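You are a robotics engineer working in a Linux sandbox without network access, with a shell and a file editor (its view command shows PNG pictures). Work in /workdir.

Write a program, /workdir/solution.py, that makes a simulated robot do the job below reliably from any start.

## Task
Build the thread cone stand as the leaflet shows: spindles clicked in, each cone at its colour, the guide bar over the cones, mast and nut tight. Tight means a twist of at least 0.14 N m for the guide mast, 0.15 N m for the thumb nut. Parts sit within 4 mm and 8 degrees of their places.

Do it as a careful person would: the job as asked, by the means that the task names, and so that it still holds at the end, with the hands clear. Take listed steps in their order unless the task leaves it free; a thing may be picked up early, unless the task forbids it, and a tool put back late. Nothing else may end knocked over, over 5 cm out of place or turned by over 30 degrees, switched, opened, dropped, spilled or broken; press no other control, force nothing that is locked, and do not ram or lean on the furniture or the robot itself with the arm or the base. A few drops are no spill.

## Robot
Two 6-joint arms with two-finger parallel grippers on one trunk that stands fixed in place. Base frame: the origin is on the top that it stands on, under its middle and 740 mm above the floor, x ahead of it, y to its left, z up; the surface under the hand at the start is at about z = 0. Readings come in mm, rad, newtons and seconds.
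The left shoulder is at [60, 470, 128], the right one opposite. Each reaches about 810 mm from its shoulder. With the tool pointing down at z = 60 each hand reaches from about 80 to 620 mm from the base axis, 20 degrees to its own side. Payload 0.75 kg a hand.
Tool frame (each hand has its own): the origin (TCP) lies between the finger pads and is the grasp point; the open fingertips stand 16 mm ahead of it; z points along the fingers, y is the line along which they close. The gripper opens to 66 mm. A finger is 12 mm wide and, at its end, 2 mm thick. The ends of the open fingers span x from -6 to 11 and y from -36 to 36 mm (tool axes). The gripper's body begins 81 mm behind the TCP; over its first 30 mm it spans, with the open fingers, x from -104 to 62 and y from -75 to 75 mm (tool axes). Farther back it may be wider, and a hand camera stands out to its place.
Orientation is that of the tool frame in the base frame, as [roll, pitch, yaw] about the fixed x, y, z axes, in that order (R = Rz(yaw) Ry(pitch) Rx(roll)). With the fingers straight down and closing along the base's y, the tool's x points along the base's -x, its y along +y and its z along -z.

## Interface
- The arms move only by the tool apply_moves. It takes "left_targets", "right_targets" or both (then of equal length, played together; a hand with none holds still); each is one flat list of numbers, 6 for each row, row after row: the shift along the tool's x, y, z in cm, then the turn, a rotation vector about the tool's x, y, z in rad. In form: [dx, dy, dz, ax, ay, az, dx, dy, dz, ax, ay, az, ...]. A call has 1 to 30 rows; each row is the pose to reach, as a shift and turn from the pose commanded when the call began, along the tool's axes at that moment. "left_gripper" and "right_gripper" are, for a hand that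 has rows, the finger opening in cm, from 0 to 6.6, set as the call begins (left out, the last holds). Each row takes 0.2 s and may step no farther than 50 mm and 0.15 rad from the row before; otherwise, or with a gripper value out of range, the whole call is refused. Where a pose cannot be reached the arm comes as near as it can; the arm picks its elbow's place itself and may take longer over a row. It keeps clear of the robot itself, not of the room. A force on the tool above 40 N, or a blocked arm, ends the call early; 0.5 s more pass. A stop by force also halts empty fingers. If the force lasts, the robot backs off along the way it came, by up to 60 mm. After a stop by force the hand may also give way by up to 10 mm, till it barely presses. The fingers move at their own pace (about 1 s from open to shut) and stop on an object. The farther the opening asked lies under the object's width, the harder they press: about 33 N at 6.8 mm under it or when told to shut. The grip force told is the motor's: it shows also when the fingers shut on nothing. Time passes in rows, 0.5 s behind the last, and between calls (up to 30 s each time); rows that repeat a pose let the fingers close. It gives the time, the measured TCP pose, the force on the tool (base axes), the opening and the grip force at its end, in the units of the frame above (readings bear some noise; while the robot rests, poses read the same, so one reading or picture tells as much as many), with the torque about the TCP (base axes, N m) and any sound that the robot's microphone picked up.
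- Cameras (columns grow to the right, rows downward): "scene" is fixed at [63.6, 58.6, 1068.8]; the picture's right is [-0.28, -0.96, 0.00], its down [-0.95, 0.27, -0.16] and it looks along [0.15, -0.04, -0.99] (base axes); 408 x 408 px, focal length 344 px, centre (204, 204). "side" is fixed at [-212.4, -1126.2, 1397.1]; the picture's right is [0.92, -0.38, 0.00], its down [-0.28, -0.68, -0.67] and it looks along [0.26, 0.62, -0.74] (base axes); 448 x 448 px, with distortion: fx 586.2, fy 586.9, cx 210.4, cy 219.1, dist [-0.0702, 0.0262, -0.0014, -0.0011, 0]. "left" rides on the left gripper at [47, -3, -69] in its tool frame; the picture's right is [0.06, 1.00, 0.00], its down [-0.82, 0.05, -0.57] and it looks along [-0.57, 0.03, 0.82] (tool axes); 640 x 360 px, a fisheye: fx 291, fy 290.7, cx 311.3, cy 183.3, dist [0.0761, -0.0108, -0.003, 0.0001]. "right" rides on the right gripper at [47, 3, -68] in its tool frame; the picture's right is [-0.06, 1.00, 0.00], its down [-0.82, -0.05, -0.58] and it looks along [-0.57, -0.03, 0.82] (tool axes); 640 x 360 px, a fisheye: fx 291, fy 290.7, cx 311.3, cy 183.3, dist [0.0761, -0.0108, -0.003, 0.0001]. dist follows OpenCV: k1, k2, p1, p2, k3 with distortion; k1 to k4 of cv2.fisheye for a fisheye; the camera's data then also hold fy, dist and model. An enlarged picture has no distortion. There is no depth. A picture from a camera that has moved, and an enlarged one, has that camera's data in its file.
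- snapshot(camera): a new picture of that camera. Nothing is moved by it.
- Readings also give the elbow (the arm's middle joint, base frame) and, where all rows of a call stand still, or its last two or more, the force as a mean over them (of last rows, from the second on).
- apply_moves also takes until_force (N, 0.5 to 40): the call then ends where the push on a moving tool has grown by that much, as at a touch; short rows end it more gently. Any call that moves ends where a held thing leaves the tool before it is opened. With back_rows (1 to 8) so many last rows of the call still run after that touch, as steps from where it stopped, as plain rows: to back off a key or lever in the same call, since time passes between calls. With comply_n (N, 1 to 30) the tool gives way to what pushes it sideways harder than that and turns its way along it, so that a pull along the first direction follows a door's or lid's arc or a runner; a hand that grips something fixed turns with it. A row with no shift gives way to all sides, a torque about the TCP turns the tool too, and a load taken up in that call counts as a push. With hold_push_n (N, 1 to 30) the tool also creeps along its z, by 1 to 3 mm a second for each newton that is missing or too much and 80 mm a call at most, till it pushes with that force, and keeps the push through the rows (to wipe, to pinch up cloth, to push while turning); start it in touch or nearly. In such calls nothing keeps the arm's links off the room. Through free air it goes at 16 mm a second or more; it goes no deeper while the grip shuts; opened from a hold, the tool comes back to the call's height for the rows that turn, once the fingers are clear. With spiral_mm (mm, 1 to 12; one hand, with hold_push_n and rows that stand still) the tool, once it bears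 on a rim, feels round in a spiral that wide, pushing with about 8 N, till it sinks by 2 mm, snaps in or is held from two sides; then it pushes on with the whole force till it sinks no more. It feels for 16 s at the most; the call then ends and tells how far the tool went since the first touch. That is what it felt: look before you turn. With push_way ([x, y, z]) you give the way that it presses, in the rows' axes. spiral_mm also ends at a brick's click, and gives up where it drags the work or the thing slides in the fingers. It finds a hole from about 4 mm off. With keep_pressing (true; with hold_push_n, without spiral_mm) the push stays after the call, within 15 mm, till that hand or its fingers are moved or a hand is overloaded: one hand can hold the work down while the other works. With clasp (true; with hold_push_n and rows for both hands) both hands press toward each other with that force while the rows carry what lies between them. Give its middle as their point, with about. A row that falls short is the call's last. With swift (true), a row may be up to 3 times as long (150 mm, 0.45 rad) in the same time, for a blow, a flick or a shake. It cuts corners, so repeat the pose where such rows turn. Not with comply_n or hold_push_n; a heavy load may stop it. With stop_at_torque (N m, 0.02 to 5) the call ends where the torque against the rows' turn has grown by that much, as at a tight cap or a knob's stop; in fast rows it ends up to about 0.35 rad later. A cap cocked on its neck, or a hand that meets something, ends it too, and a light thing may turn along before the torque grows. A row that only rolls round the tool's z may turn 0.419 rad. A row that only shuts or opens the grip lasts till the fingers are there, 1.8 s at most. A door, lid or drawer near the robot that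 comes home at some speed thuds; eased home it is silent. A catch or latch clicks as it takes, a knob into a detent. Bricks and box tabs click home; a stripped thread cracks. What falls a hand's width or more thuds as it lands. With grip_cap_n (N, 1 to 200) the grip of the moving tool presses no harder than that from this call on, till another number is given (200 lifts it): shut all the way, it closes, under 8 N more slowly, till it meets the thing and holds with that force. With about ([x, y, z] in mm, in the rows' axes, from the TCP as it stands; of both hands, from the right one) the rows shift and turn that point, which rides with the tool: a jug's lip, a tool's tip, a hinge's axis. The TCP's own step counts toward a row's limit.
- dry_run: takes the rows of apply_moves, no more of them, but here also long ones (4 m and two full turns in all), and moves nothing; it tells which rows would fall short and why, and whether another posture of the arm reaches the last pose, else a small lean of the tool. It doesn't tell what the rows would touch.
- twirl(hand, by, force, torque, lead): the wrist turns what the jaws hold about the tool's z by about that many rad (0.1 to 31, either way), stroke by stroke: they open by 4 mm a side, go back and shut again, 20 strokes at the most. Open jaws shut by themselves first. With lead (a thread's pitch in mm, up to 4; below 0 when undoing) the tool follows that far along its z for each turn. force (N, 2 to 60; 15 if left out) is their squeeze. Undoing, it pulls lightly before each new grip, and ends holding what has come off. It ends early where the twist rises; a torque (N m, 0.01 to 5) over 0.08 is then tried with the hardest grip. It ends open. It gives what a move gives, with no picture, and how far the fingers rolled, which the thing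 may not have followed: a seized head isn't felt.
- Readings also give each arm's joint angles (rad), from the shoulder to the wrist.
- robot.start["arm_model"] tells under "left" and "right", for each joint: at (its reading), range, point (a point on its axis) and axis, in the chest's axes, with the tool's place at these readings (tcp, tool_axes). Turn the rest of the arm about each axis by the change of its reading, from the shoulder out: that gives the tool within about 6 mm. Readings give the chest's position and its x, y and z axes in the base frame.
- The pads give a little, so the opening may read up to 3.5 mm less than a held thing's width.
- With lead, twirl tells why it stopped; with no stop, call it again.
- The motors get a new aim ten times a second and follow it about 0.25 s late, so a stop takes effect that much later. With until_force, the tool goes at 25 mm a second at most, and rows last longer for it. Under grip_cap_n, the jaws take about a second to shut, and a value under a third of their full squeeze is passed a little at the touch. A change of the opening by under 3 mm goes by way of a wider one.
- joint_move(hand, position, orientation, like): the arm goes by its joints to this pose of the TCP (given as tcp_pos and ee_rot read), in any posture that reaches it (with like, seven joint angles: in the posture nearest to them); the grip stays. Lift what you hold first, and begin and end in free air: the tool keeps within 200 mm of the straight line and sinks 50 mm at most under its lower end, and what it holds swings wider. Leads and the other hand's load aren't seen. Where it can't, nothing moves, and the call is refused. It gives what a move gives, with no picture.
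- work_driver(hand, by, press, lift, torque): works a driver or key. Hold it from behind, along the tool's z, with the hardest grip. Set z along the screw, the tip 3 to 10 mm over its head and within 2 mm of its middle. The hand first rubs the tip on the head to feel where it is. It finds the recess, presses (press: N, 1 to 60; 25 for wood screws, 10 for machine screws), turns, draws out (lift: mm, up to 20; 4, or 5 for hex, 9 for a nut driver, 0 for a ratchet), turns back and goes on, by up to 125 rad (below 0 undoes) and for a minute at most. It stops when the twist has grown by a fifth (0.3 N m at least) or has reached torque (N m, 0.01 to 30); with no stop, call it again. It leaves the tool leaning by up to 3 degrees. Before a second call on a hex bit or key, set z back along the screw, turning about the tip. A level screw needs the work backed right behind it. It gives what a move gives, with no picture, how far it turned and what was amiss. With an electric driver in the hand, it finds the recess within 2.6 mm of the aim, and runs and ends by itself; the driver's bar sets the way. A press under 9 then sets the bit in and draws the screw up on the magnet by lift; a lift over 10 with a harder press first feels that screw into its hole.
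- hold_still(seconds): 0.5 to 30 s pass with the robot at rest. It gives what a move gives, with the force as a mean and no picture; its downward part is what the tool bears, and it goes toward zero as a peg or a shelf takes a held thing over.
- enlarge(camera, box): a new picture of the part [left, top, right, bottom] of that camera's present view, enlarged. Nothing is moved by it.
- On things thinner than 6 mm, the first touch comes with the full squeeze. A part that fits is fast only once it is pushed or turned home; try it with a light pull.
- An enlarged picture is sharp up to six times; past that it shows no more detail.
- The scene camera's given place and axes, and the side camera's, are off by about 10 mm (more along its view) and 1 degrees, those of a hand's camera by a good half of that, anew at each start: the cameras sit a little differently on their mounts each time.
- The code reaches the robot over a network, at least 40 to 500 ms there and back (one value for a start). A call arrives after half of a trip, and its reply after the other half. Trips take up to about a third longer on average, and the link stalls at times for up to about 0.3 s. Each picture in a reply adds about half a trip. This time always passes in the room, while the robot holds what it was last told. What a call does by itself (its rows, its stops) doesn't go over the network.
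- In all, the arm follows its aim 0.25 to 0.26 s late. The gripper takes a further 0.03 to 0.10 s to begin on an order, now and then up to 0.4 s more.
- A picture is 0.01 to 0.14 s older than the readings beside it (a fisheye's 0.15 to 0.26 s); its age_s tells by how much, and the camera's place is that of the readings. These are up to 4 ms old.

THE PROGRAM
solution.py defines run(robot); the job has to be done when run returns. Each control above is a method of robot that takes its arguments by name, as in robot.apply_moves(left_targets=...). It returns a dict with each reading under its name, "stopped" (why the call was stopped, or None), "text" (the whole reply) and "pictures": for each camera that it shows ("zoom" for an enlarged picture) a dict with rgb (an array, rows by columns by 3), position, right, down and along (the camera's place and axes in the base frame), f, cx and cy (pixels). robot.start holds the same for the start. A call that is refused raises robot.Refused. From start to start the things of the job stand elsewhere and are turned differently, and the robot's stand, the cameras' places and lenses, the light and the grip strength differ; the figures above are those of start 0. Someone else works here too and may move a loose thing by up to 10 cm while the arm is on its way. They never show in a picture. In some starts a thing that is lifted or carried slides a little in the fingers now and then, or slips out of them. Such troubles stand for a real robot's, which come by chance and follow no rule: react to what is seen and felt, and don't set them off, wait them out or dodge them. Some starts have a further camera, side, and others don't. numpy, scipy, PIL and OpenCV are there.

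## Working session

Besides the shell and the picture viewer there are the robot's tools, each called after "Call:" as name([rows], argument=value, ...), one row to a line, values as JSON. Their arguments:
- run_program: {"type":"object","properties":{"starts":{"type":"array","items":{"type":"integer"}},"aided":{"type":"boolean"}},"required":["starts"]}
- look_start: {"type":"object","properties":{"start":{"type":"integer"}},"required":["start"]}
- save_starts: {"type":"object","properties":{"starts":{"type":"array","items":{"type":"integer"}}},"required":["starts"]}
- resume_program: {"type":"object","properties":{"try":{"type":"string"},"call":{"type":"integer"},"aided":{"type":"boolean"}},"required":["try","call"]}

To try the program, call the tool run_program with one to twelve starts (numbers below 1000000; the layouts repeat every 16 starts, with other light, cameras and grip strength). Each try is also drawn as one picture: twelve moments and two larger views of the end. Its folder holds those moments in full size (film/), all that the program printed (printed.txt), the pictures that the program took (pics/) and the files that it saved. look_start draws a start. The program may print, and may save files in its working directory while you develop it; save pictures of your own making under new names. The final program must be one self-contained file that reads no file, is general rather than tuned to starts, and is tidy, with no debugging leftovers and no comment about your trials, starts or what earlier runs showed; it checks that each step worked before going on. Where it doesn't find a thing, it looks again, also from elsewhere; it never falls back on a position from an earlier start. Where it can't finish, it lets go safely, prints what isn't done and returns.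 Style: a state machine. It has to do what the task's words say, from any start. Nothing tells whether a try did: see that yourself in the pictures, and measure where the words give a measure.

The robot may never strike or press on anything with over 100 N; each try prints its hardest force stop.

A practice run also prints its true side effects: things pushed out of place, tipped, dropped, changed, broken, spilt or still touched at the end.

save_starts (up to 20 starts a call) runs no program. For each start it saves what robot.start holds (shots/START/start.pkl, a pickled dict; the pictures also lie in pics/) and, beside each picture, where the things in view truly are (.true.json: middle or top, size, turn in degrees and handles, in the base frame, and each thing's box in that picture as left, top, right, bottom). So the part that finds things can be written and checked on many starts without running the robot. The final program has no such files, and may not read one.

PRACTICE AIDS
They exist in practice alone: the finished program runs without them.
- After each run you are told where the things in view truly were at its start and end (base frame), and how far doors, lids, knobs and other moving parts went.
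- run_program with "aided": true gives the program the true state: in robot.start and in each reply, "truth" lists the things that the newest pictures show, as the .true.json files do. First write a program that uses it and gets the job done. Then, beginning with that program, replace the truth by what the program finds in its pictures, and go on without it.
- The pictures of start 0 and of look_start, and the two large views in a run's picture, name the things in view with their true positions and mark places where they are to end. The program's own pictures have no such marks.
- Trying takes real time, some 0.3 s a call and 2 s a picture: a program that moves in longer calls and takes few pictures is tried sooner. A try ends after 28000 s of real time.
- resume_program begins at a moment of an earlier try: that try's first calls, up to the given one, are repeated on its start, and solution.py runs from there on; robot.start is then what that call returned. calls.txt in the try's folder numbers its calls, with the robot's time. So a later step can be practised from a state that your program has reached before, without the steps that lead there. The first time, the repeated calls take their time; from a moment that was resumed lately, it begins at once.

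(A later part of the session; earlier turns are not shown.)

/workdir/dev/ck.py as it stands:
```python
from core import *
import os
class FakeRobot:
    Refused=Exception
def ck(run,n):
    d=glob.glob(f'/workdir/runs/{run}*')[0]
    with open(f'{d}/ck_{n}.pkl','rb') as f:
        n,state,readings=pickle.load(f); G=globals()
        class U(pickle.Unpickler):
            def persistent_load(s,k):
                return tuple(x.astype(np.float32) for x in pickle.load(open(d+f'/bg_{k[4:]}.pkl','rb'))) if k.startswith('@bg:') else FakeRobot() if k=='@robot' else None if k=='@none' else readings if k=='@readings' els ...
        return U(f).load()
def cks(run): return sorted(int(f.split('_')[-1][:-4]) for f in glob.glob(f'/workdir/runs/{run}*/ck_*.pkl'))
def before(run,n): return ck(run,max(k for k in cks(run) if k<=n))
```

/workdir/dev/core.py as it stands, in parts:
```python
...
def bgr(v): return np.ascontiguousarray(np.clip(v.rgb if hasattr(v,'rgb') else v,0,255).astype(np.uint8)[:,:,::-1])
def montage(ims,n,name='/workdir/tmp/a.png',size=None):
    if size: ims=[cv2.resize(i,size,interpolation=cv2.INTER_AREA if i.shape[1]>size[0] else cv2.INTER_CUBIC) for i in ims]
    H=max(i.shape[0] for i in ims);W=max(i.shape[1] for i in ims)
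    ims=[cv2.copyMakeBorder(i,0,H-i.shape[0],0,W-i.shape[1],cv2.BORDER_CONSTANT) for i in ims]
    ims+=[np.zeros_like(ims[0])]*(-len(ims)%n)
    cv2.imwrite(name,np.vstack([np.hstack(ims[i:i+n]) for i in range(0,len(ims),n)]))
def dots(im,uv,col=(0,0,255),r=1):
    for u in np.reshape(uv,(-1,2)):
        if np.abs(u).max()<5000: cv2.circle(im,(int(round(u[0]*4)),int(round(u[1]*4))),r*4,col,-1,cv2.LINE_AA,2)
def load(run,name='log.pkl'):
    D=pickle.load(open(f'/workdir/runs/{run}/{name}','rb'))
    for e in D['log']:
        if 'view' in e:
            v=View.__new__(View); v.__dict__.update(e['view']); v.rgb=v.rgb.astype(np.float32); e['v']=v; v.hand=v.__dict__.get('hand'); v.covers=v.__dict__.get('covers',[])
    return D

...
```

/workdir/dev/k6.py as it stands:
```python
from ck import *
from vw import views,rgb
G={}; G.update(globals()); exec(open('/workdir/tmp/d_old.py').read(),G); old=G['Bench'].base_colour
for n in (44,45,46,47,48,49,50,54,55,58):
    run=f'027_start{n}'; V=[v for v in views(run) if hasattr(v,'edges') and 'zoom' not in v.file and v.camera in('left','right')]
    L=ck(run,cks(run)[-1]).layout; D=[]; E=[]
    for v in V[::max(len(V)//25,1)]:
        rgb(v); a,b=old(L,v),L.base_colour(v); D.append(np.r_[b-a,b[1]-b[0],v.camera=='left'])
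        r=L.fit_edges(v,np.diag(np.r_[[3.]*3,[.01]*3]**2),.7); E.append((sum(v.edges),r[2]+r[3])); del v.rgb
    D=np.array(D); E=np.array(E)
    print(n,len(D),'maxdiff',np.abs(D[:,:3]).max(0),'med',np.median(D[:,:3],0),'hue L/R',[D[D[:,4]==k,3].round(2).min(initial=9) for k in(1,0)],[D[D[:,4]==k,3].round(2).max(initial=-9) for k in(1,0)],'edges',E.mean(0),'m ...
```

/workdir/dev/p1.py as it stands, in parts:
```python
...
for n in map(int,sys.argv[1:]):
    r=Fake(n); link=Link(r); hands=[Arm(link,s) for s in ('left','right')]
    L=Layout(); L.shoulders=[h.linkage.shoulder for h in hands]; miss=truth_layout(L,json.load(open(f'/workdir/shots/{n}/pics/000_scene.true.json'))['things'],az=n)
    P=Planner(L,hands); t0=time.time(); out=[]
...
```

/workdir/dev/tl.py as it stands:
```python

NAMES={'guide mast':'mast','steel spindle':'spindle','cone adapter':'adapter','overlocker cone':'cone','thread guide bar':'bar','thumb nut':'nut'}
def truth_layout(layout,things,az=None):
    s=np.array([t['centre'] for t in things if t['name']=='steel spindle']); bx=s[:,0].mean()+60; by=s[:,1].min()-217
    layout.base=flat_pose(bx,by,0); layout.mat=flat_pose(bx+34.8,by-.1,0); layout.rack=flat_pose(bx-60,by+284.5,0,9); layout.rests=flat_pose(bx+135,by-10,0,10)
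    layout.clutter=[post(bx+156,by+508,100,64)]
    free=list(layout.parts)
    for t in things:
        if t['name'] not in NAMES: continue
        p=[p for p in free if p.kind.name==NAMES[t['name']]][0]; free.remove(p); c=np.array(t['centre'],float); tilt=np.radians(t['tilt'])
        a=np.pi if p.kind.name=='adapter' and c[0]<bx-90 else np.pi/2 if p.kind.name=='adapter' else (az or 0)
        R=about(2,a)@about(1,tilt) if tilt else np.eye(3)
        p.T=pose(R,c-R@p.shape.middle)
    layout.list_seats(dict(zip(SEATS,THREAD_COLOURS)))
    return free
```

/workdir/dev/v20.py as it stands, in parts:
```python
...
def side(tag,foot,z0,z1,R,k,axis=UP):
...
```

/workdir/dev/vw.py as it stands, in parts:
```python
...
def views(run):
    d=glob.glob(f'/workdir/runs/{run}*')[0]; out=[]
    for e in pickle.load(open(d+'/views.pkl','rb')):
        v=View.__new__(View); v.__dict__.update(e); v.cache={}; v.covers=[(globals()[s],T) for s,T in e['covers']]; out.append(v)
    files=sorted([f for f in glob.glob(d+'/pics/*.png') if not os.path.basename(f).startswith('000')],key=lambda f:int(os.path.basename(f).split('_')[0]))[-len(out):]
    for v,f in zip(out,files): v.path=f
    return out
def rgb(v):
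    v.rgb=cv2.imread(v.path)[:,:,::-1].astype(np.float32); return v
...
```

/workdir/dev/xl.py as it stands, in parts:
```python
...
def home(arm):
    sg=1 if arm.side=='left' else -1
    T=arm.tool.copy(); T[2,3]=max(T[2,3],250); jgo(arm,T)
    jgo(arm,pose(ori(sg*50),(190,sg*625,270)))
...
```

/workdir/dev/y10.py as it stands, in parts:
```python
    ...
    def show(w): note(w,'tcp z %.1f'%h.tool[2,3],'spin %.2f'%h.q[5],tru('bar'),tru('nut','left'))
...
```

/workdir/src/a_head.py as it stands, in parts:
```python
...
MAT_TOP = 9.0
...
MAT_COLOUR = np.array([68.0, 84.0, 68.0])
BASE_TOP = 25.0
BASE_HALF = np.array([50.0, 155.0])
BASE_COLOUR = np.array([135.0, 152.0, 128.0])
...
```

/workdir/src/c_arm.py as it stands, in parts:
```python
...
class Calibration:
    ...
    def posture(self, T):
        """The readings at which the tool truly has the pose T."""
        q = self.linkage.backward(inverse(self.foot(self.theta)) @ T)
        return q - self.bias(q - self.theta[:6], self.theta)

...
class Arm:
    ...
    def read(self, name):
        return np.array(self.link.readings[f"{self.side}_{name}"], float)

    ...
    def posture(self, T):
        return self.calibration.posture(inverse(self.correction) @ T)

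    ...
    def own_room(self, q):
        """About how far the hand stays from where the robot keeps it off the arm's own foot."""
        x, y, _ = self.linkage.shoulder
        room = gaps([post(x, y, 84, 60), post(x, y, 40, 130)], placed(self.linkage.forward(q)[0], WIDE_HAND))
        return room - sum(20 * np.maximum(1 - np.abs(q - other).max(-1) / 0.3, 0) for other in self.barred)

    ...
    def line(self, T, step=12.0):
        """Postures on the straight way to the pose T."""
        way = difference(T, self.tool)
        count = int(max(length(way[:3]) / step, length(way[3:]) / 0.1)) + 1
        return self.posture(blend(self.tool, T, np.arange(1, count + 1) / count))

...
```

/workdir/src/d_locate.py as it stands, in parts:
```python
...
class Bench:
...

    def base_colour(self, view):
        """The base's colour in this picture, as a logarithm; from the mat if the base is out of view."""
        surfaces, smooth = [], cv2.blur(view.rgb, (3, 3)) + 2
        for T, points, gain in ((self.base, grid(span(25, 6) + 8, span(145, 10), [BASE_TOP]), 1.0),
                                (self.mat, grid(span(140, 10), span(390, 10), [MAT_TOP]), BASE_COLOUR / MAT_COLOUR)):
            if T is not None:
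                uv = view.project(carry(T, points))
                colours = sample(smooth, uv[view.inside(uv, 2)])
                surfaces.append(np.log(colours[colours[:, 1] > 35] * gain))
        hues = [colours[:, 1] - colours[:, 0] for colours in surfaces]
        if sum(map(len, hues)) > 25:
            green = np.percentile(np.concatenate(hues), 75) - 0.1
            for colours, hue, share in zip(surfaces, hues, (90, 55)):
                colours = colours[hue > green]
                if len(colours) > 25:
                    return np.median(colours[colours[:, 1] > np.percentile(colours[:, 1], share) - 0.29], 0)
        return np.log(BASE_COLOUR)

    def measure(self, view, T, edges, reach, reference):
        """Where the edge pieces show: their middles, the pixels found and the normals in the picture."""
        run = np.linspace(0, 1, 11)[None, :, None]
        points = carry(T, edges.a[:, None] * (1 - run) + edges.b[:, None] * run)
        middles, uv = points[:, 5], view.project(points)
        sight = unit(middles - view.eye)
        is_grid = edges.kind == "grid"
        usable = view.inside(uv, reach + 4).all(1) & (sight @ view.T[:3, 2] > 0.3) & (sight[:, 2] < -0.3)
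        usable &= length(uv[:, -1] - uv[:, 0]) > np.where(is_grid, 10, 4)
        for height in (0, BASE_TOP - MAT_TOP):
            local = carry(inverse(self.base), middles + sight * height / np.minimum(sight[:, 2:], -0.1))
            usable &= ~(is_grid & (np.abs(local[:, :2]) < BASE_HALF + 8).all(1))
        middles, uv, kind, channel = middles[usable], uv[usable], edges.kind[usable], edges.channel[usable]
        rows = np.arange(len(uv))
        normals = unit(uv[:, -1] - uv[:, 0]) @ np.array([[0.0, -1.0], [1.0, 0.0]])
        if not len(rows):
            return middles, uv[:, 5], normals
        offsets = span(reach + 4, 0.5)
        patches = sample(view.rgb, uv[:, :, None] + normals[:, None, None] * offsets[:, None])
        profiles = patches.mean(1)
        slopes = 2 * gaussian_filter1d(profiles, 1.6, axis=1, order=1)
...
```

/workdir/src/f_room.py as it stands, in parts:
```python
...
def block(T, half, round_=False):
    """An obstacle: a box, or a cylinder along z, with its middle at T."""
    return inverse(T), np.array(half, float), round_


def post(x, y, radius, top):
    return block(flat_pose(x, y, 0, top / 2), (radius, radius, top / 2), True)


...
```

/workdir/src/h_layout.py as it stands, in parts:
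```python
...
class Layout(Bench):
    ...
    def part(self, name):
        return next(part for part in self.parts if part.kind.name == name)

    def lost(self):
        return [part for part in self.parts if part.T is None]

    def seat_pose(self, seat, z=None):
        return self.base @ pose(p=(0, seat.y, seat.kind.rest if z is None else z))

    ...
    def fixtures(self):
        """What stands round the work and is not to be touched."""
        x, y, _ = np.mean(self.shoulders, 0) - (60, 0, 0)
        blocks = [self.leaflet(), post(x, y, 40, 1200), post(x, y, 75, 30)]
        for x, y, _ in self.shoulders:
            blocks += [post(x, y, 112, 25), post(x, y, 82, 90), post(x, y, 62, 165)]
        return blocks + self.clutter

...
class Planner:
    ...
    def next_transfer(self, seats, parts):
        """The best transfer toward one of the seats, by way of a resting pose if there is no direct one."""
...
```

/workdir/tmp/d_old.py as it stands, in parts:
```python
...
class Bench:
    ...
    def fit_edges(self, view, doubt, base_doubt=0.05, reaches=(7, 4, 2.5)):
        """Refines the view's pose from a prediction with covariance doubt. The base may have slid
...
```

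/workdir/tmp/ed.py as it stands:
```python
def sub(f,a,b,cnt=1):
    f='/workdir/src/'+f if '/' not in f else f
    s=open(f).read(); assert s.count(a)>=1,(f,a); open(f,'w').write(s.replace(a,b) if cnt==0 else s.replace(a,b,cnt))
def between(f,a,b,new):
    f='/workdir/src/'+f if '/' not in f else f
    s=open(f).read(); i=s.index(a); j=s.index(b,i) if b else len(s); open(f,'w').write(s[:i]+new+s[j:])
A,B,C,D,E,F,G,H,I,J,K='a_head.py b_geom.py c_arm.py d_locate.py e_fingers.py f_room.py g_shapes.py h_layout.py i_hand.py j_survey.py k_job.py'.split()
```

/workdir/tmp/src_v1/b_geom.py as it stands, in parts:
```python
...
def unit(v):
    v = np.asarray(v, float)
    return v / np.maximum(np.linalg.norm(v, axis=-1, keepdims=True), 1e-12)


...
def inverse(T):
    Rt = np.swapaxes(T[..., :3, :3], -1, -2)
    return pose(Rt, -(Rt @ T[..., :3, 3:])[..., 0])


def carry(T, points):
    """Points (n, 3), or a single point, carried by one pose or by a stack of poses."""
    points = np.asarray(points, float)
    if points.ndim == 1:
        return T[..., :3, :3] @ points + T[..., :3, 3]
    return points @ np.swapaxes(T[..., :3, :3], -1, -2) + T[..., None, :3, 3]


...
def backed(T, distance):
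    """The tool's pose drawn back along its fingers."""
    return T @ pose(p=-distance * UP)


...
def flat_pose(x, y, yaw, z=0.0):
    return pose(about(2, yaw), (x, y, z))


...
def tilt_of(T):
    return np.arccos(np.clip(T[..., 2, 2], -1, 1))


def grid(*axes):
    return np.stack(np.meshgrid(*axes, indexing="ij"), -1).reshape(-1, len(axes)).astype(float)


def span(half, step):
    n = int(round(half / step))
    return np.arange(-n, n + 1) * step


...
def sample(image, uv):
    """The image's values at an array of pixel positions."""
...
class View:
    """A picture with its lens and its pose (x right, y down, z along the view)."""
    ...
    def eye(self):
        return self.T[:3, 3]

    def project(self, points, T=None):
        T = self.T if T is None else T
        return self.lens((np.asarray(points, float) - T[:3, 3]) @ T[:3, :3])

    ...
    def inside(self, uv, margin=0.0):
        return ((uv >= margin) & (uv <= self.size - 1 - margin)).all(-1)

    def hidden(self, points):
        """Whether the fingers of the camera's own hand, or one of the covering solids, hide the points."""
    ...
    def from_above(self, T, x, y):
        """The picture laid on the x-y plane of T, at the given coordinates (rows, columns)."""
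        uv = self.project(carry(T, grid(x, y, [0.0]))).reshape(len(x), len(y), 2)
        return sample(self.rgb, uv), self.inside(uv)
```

View /workdir/tmp/a.png

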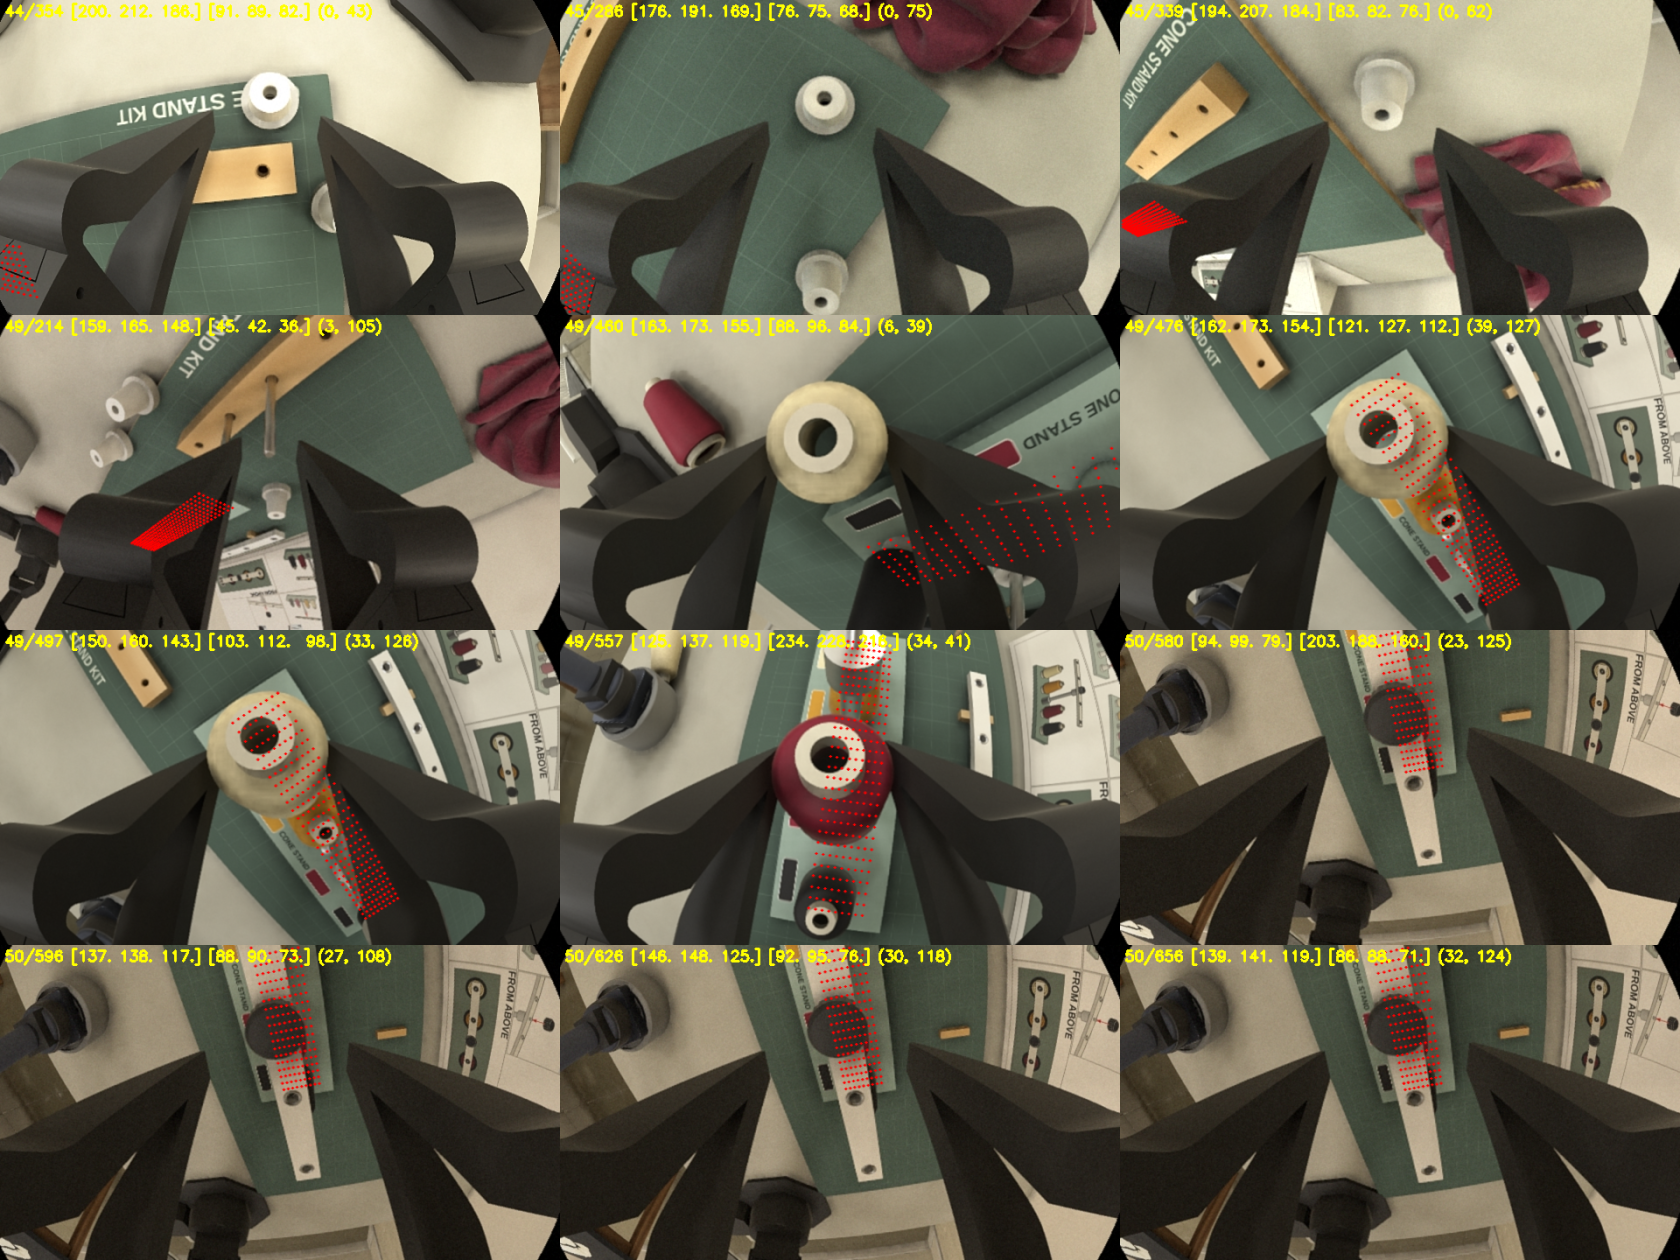

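```bash
cd /workdir/tmp; grep -n "def hidden" -A14 ../src/b_geom.py; cat > e3.py <<'EOF'
from ed import *
between(D,'    def base_colour(self, view):','    def measure(self','''    def base_colour(self, view):
        """The base's colour in this picture, as a logarithm. The mat, which is less often covered,
        tells the camera's colour cast and stands in where the base does not show."""
        smooth, found = cv2.blur(view.rgb, (3, 3)) + 2, None
        for T, points, gain, share in ((self.mat, grid(span(140, 10), span(390, 10), [MAT_TOP]), BASE_COLOUR / MAT_COLOUR, 55),
                                       (self.base, grid(span(25, 6) + 8, span(145, 10), [BASE_TOP]), 1.0, 90)):
            uv = np.zeros((0, 2)) if T is None else view.project(carry(T, points))
            colours = sample(smooth, uv[view.inside(uv, 2)])
            colours = np.log(colours[colours[:, 1] > 35] * gain)
            hue = colours[:, 1] - colours[:, 0]
            if len(hue) > 25:
                green = colours[hue > (np.percentile(hue, 85) - 0.1 if found is None else found[1] - found[0] - 0.06)]
                if len(green) > 25:
                    colour = np.median(green[green[:, 1] > np.percentile(green[:, 1], share) - 0.29], 0)
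                    found = colour if found is None or abs(colour[1] - found[1]) < 0.3 else found
        return np.log(BASE_COLOUR) if found is None else found

''')
EOF
python e3.py; cd ../dev; OMP_NUM_THREADS=1 timeout 550 python k6.py
```

```text
185:    def hidden(self, points):
186-        """Whether the fingers of the camera's own hand, or one of the covering solids, hide the points."""
187-        hidden = fingers_hide(*self.hand, self.eye, points) if self.hand else np.zeros(len(points), bool)
188-        sight = unit(points - self.eye)
189-        for shape, T in self.covers:
190-            near = ~hidden & (length(np.cross(sight, carry(T, shape.middle) - self.eye)) < shape.reach + 1)
191-            if near.any():
192-                hidden[near] = shape.hides(carry(inverse(T), self.eye), carry(inverse(T), points[near]), 0.3)
193-        return hidden
194-
195-    def scale(self, point):
196-        """Pixels to a millimetre at that point."""
197-        return self.focal[0] / length(point - self.eye)
198-
199-    def from_above(self, T, x, y):
44 29 maxdiff [0.02 0.02 0.02] med [-0. -0. -0.] hue L/R [np.float64(0.06), np.float64(0.12)] [np.float64(0.1), np.float64(0.14)] edges [160.55 160.34] min ratio 0.78 [43 43]
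45 33 maxdiff [0.63 0.54 0.58] med [-0. -0. -0.] hue L/R [np.float64(0.07), np.float64(-0.0)] [np.float64(0.12), np.float64(0.09)] edges [ 99.76 101.21] min ratio 0.35 [10 10]
46 30 maxdiff [0.71 0.65 0.74] med [0. 0. 0.] hue L/R [np.float64(0.06), np.float64(-0.02)] [np.float64(0.07), np.float64(0.08)] edges [ 95.03 124.4 ] min ratio 0.21 [11 12]
47 32 maxdiff [0.61 0.51 0.54] med [-0. -0. -0.] hue L/R [np.float64(0.05), np.float64(0.04)] [np.float64(0.1), np.float64(0.15)] edges [102.   103.25] min ratio 0.74 [16 21]
48 32 maxdiff [0.33 0.15 0.19] med [0.22 0.03 0.  ] hue L/R [np.float64(-0.07), np.float64(9.0)] [np.float64(-0.07), np.float64(-9.0)] edges [  0.   193.19] min ratio 31.00 [ 0 30]
49 36 maxdiff [0.58 0.49 0.52] med [-0. -0. -0.] hue L/R [np.float64(0.04), np.float64(0.01)] [np.float64(0.07), np.float64(0.1)] edges [125.22 125.92] min ratio 0.49 [21 20]
50 31 maxdiff [0.68 0.59 0.63] med [-0. -0. -0.] hue L/R [np.float64(0.06), np.float64(-0.06)] [np.float64(0.07), np.float64(0.05)] edges [120.42 117.19] min ratio 0.04 [4 1]
54 33 maxdiff [0.58 0.48 0.52] med [-0. -0. -0.] hue L/R [np.float64(0.05), np.float64(-0.06)] [np.float64(0.09), np.float64(0.04)] edges [160.64 164.36] min ratio 0.96 [44 47]
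55 26 maxdiff [0.58 0.53 0.55] med [0. 0. 0.] hue L/R [np.float64(0.06), np.float64(0.02)] [np.float64(0.1), np.float64(0.08)] edges [ 92.23 118.  ] min ratio 0.96 [ 9 10]
58 29 maxdiff [0.52 0.49 0.54] med [0. 0. 0.] hue L/R [np.float64(0.07), np.float64(0.02)] [np.float64(0.09), np.float64(0.11)] edges [ 96.38 136.21] min ratio 0.67 [ 8 41]
```

```bash
cd /workdir/dev; cat > k7.py <<'EOF'
from ck import *
from vw import views,rgb
G={}; G.update(globals()); exec(open('/workdir/tmp/d_old.py').read(),G); old=G['Bench'].base_colour
ims=[]
for n in (45,46,49,50,58,47):
    run=f'027_start{n}'; V=[v for v in views(run) if hasattr(v,'edges') and 'zoom' not in v.file and v.camera in('left','right')]
    L=ck(run,cks(run)[-1]).layout
    for v in V[::max(len(V)//25,1)]:
        rgb(v); a,b=old(L,v),L.base_colour(v); r=L.fit_edges(v,np.diag(np.r_[[3.]*3,[.01]*3]**2),.7)
        if sum(r[2:])<.8*sum(v.edges) and len(ims)<12:
            im=bgr(v); uv=v.project(carry(L.base,grid(span(25, 6) + 8, span(145, 10), [BASE_TOP]))); dots(im,uv[v.inside(uv,2)])
            uv=v.project(carry(L.mat,grid(span(140, 10), span(390, 10), [MAT_TOP]))); dots(im,uv[v.inside(uv,2)],(255,0,0))
            cv2.putText(im,f"{n}/{v.n} {np.exp(a).round()} {np.exp(b).round()} {v.edges} {r[2:]}",(5,18),0,.55,(0,255,255),2); ims.append(im)
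        del v.rgb
montage(ims,3,size=(560,315))
EOF
OMP_NUM_THREADS=1 timeout 550 python k7.py
```

```text
(no output)
```

View /workdir/tmp/a.png

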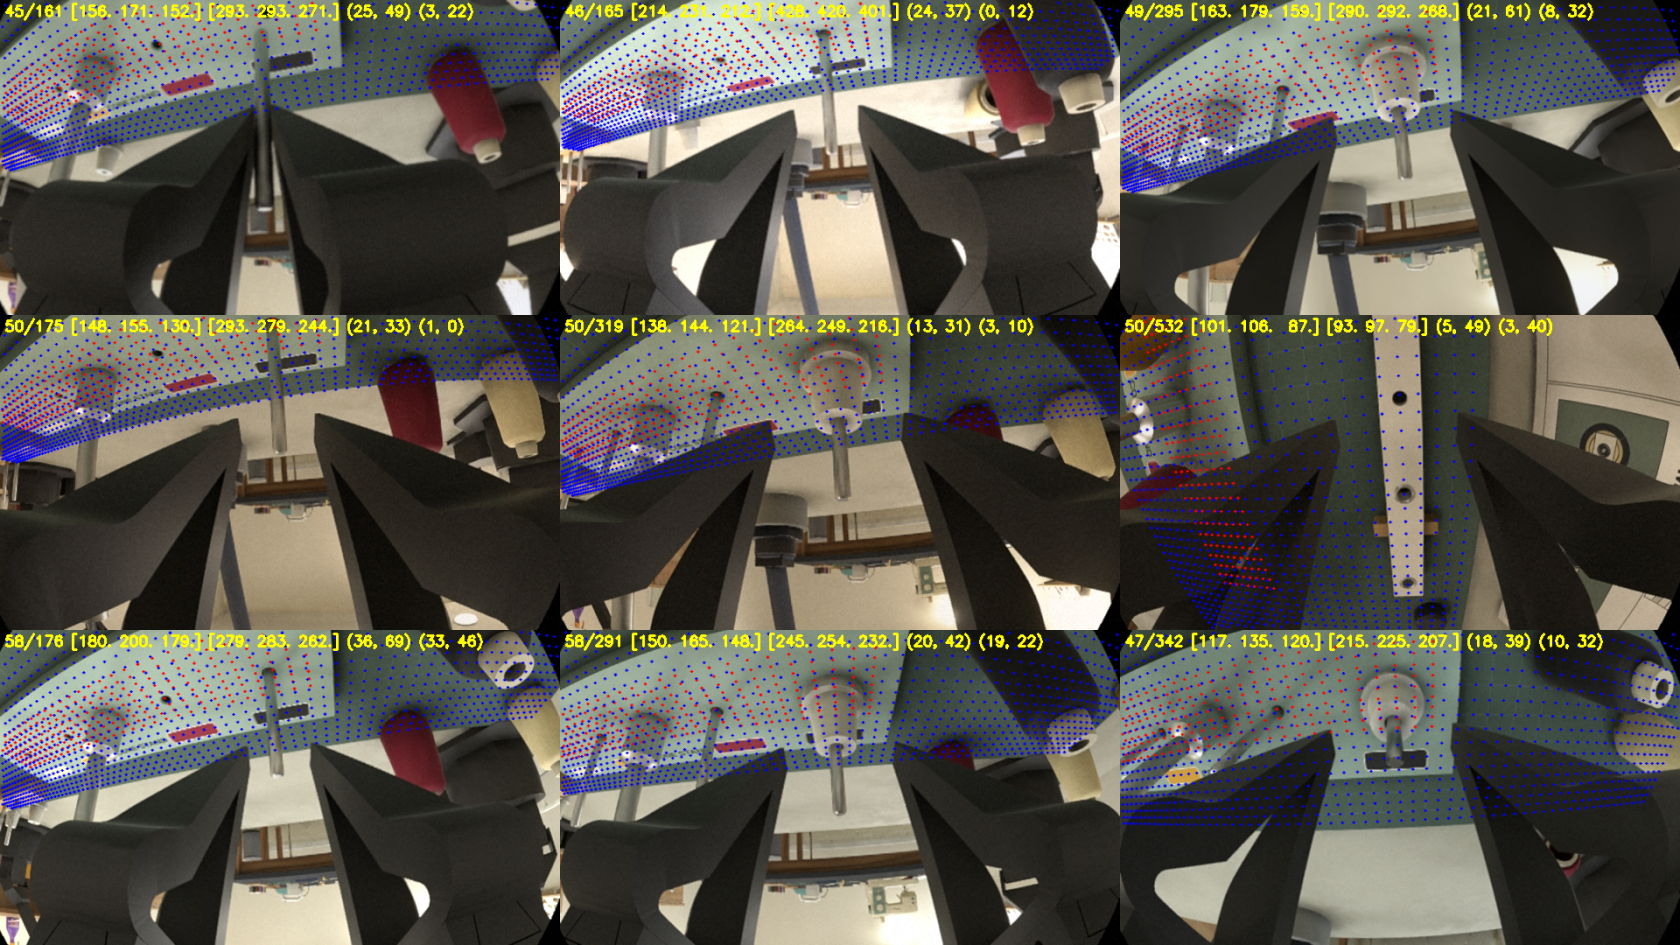

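```bash
cd /workdir/tmp; cat > e4.py <<'EOF'
from ed import *
between(D,'    def base_colour(self, view):','    def measure(self','''    def behind_base(self, view, points):
        """Whether the base covers points of the mat, or nearly."""
        sight = unit(points - view.eye)
        crossings = [points + sight * height / np.minimum(sight[:, 2:], -0.1) for height in (0, BASE_TOP - MAT_TOP)]
        return (np.abs(carry(inverse(self.base), np.array(crossings))[..., :2]) < BASE_HALF + 8).all(-1).any(0)

    def base_colour(self, view):
        """The base's colour in this picture, as a logarithm. The mat, which is less often covered,
        tells the camera's colour cast and stands in where the base does not show."""
        smooth, found = cv2.blur(view.rgb, (3, 3)) + 2, None
        surfaces = [(carry(self.base, grid(span(25, 6) + 8, span(145, 10), [BASE_TOP])), 1.0, 90)]
        if self.mat is not None:
            points = carry(self.mat, grid(span(140, 10), span(390, 10), [MAT_TOP]))
            surfaces.insert(0, (points[~self.behind_base(view, points)], BASE_COLOUR / MAT_COLOUR, 55))
        for points, gain, share in surfaces:
            uv = view.project(points)
            colours = sample(smooth, uv[view.inside(uv, 2) & ~view.hidden(points)])
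            colours = np.log(colours[colours[:, 1] > 35] * gain)
            hue = colours[:, 1] - colours[:, 0]
            if len(hue) > 25:
                green = colours[hue > (np.percentile(hue, 85) - 0.1 if found is None else found[1] - found[0] - 0.06)]
                if len(green) > 25:
                    colour = np.median(green[green[:, 1] > np.percentile(green[:, 1], share) - 0.29], 0)
                    found = colour if found is None or abs(colour[1] - found[1]) < 0.35 else found
        return np.log(BASE_COLOUR) if found is None else found

''')
sub(D,'''        for height in (0, BASE_TOP - MAT_TOP):
            local = carry(inverse(self.base), middles + sight * height / np.minimum(sight[:, 2:], -0.1))
            usable &= ~(is_grid & (np.abs(local[:, :2]) < BASE_HALF + 8).all(1))
''','''        usable &= ~(is_grid & self.behind_base(view, middles))
''')
EOF
python e4.py; cd ../dev; sed -i "s/rgb(v); a,b=old/rgb(v); v.covers=[]; a,b=old/" k6.py; OMP_NUM_THREADS=1 timeout 550 python k6.py | sed 's/np.float64//g'
```

```text
44 29 maxdiff [0.02 0.02 0.02] med [-0. -0. -0.] hue L/R [(0.06), (0.12)] [(0.1), (0.14)] edges [160.55 159.86] min ratio 0.78 [43 43]
45 33 maxdiff [0.34 0.32 0.34] med [ 0. -0.  0.] hue L/R [(0.07), (0.05)] [(0.12), (0.09)] edges [ 99.76 101.55] min ratio 0.94 [10 10]
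46 30 maxdiff [0.71 0.65 0.74] med [0. 0. 0.] hue L/R [(0.06), (-0.0)] [(0.07), (0.08)] edges [ 95.03 125.23] min ratio 0.88 [11 13]
47 32 maxdiff [0.02 0.02 0.02] med [-0. -0. -0.] hue L/R [(0.05), (0.1)] [(0.11), (0.15)] edges [102.   102.28] min ratio 0.97 [16 21]
48 32 maxdiff [0.33 0.16 0.19] med [ 0.22  0.03 -0.  ] hue L/R [(-0.07), (9.0)] [(-0.06), (-9.0)] edges [  0.   193.19] min ratio 31.00 [ 0 30]
49 36 maxdiff [0.08 0.06 0.05] med [-0. -0. -0.] hue L/R [(0.03), (0.06)] [(0.07), (0.1)] edges [125.22 126.69] min ratio 0.95 [21 20]
50 31 maxdiff [0.48 0.45 0.5 ] med [-0. -0. -0.] hue L/R [(0.06), (0.01)] [(0.07), (0.05)] edges [120.42 120.26] min ratio 0.84 [4 5]
54 33 maxdiff [0.42 0.38 0.4 ] med [-0. -0. -0.] hue L/R [(0.05), (0.01)] [(0.09), (0.04)] edges [160.64 163.21] min ratio 0.96 [44 47]
55 26 maxdiff [0.53 0.5  0.54] med [0. 0. 0.] hue L/R [(0.05), (0.04)] [(0.11), (0.08)] edges [ 92.23 116.69] min ratio 0.94 [ 9 11]
58 29 maxdiff [0.51 0.48 0.53] med [0. 0. 0.] hue L/R [(0.07), (0.07)] [(0.09), (0.11)] edges [ 96.38 137.66] min ratio 0.97 [ 8 50]
```

```bash
cd /workdir/dev; cat > k8.py <<'EOF'
from ck import *
ims=[]
for run in ('027_start44','027_start49'):
    f=sorted(glob.glob(f'/workdir/runs/{run}/table_*.pkl'),key=lambda f:int(f.split('_')[-1][:-4]))
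    for g in f[:1]+f[2:3]:
        v=View.__new__(View); v.__dict__.update(pickle.load(open(g,'rb'))); v.rgb=cv2.imread(g[:-3]+'jpg')[:,:,::-1].astype(np.float32)
        im=bgr(v.from_above(np.eye(4),np.arange(600,-200,-1.5),np.arange(700,-700,-1.5))[0])
        for x in(-20,-100): cv2.line(im,(0,int((600-x)/1.5)),(2000,int((600-x)/1.5)),(0,0,255))
        ims.append(im)
montage(ims,2)
EOF
OMP_NUM_THREADS=1 timeout 550 python k8.py; sed -i 's/hands=\[Arm(link,s) for s in/L=Layout(); hands=[Hand(link,s,L) for s in/; s/^    L=Layout(); L.shoulders/    L.shoulders/' p1.py; (OMP_NUM_THREADS=1 timeout 550 python p1.py 0 1 2 3 4 5 6 7 > ../tmp/p1a.txt 2>&1 &) ; OMP_NUM_THREADS=1 timeout 550 python p1.py 8 9 10 11 12 13 14 15 > ../tmp/p1b.txt 2>&1; sleep 5; cat ../tmp/p1a.txt ../tmp/p1b.txt | sed 's/[LR]sp[-+0-9]*([^)]*) //g; s/[LR]ma+0([^)]*) //' | cut -c1-420
```

```text
8 [320. -40.] 33s 1 Rad-118(23,15|4|43) Lad+50(23,-30|6|44) Lad+118(23,15|4|44) Lad-50(23,60|21|44) Rco-50(56,15|3|33) Rco-118(56,15|2|43) Rco+50(56,45|16|44) Rco+118(56,30|15|44) Rba+0(12,-25|7|44) Rnu+0(12,0|18|34)
9 [320. -90.] 37s 1 Rad-118(23,15|5|44) Rad-50(23,30|10|44) Lad+50(23,-30|5|44) Lad+118(23,15|4|44) Rco-50(56,15|3|43) Rco+50(56,15|13|45) Rco+118(56,15|8|44) Rco-118(56,15|2|43) Rba+0(12,12|6|44) Rnu+0(12,0|8|44)
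10 [270. -90.] 32s 1 Rad-118(23,30|7|44) Rad-50(23,45|8|54) Lad+50(23,-30|6|44) Lad+118(23,15|4|44) Rco+50(56,15|9|45) Rco-50(56,15|3|43) Rco+118(56,15|4|44) Rco-118(56,15|2|43) Rba+0(12,0|6|44) Rnu+0(12,0|4|33)
11 [270. -90.] 35s 1 Rad-118(23,15|4|44) Rad-50(23,30|11|44) Lad+50(23,-30|6|44) Lad+118(23,15|4|44) Rco+50(56,15|9|45) Rco-50(56,15|3|43) Rco+118(56,15|4|44) Rco-118(56,15|2|43) Rba+0(12,0|6|44) Rnu+0(12,0|4|44)
12 [270. -90.] 37s 1 Rad-118(23,15|4|43) Lad+50(23,-30|6|44) Lad+118(23,15|4|44) Lad~(23,-15|4|44) Rad-50(23,30|11|44) Rco+50(56,15|9|45) Rco-50(56,15|3|43) Rco-118(56,15|2|43) Rco+118(40,45|13|45) Rba+0(12,0|6|54) Rnu+0(12,0|4|34)
13 [270. -90.] 37s 1 Rad-118(23,15|4|54) Lad+50(23,-30|6|44) Lad+118(23,15|4|44) Lad~(23,15|4|44) Rad-50(23,30|11|44) Rco+50(56,15|9|45) Rco-50(56,15|3|43) Rco+118(56,15|4|44) Rco-118(56,15|2|43) Rba+0(12,0|6|44) Rnu+0(12,0|4|34)
14 [320. -40.] 33s 1 Rad-118(23,0|4|44) Lad+50(23,-30|6|44) Lad+118(23,15|4|44) Lad-50(23,60|21|44) Rco-50(56,15|3|43) Rco-118(56,15|2|43) Rco+50(56,45|16|45) Rco+118(40,60|20|44) Rba+0(12,-25|7|54) Rnu+0(12,0|18|34)
15 [320. -40.] 30s 1 Rad-118(23,15|4|44) Lad+50(23,-30|6|44) Lad+118(23,15|4|43) Lad-50(23,60|21|44) Rco+50(56,45|16|44) Rco-118(56,15|2|43) Rco+118(56,30|15|44) Rco-50(56,-45|7|44) Rba+0(12,-25|7|44) Rnu+0(12,0|18|34)
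```

View /workdir/tmp/a.png

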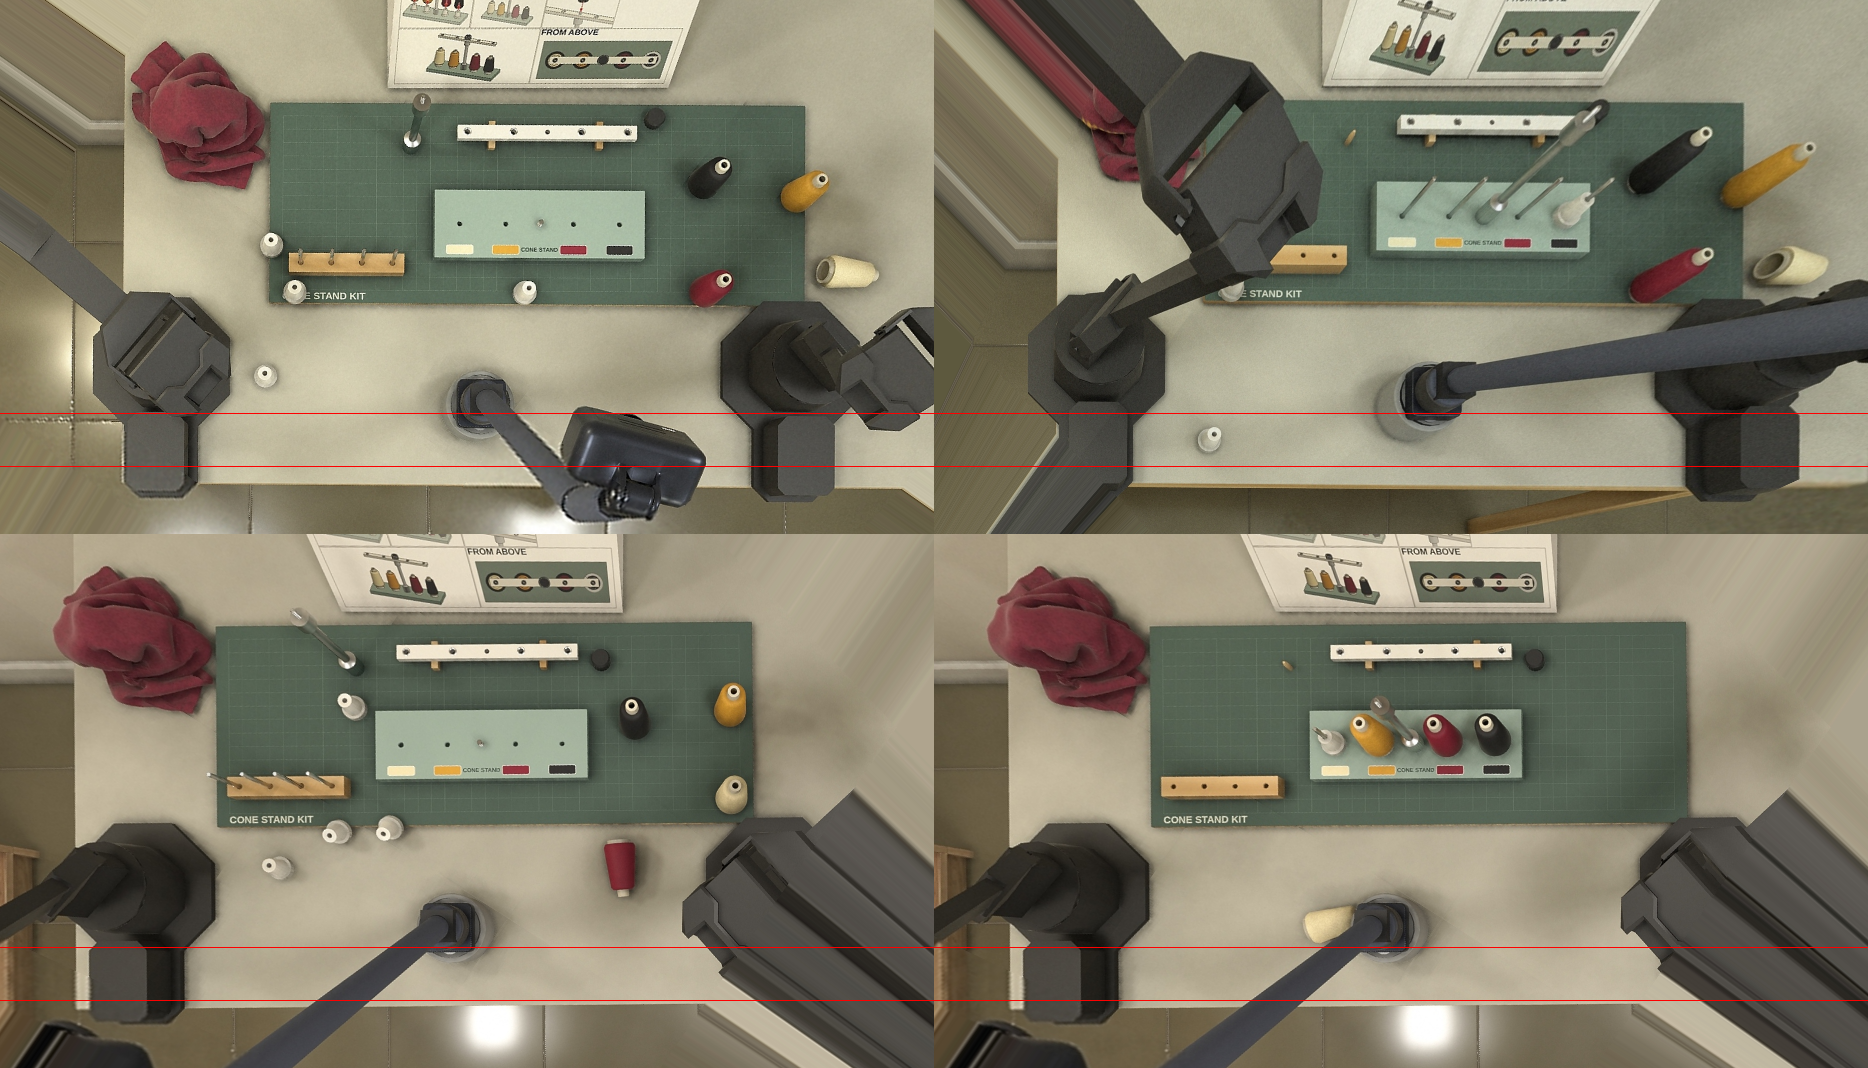

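```bash
cd /workdir/tmp; python - <<'EOF'
from ed import *
sub(H,"post(x, y, 62, 165)]","post(x, y, 62, 165), block(flat_pose(x - 135, y, 0), (75, 56, 85))]")
EOF
cd ../dev; cat ../tmp/p1a.txt | sed 's/[LR]sp[-+0-9]*([^)]*) //g; s/[LR]ma+0([^)]*) //' | cut -c1-420; cat > k9.py <<'EOF'
from ck import *
import time
def fix(j):
    for h in j.hands: h.barred=[]; h.newest=(j.link.readings,h.home.copy())
    return j
def play(j,tag):
    L=j.layout; out=[]; t0=time.time()
    for it in range(8):
        todo=[s for s in L.seats if not s.done]; 
        if not todo or (it and todo[0].kind is not kind): break
        kind=todo[0].kind; seats=[s for s in todo if s.kind is kind]; parts=[p for p in L.parts if p.kind is kind and not p.seat and p.T is not None]
        try: t=j.planner.next_transfer(seats,parts)
        except Trouble as e: out.append(f'!!{e}'); break
        G=t.part.T@t.grip; own=t.hand.own_room(t.hand.posture(np.array([G,backed(G,45)])))
        out.append(f"{t.hand.side[0]} {t.part} @{t.part.T[:2,3].round()} t{np.degrees(tilt_of(t.part.T)):.0f} ({t.grasp.height},{np.degrees(t.grasp.lean):.0f}) own {own.min():.0f} -> {t.seat or (t.goal[:2,3].round(),round(np.degrees(tilt_of(t.goal))))}")
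        if t.seat: t.seat.done=True; t.part.seat=t.seat; t.part.T=L.seat_pose(t.seat)
        else: t.part.T=t.goal
    print(tag,'%.0fs'%(time.time()-t0),*out,sep='\n   ')
if __name__=='__main__':
    for run,n in(('027_start47',9999),('027_start45',422),('027_start45',9999),('027_start49',9999),('027_start55',400)):
        j=fix(before(run,n))
        for p in j.layout.parts: p.failures=0
        play(j,run)
    j=fix(before('027_start44',9999)); p=j.layout.lost()[0]; p.T=flat_pose(-52,301,0); play(j,'44')
EOF
OMP_NUM_THREADS=1 timeout 550 python k9.py
```

```text
027_start47
   5s
   !!no hand can bring the red cone to its seat
027_start45
   5s
   r red cone @[ 260. -389.] t1 (56,15) own 57 -> red cone at -50 mm
   r cream cone @[ 186. -467.] t0 (56,15) own 16 -> cream cone at +118 mm
   r black cone @[ 307. -303.] t1 (56,15) own 60 -> black cone at -118 mm
027_start45
   6s
   !!no hand can bring the cream cone to its seat
027_start49
   5s
   !!no hand can bring the cream cone to its seat
027_start55
   6s
   r red cone @[ 217. -327.] t1 (56,15) own 50 -> red cone at -50 mm
   r cream cone @[ 195. -455.] t1 (56,15) own 15 -> cream cone at +118 mm
   r black cone @[ 303. -328.] t1 (56,15) own 60 -> black cone at -118 mm
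44
   4s
   l adapter @[-52. 301.] t0 (23,15) own 27 -> (array([172.,  58.]), 0)
   r adapter @[172.  58.] t0 (23,30) own 60 -> adapter at -50 mm
```

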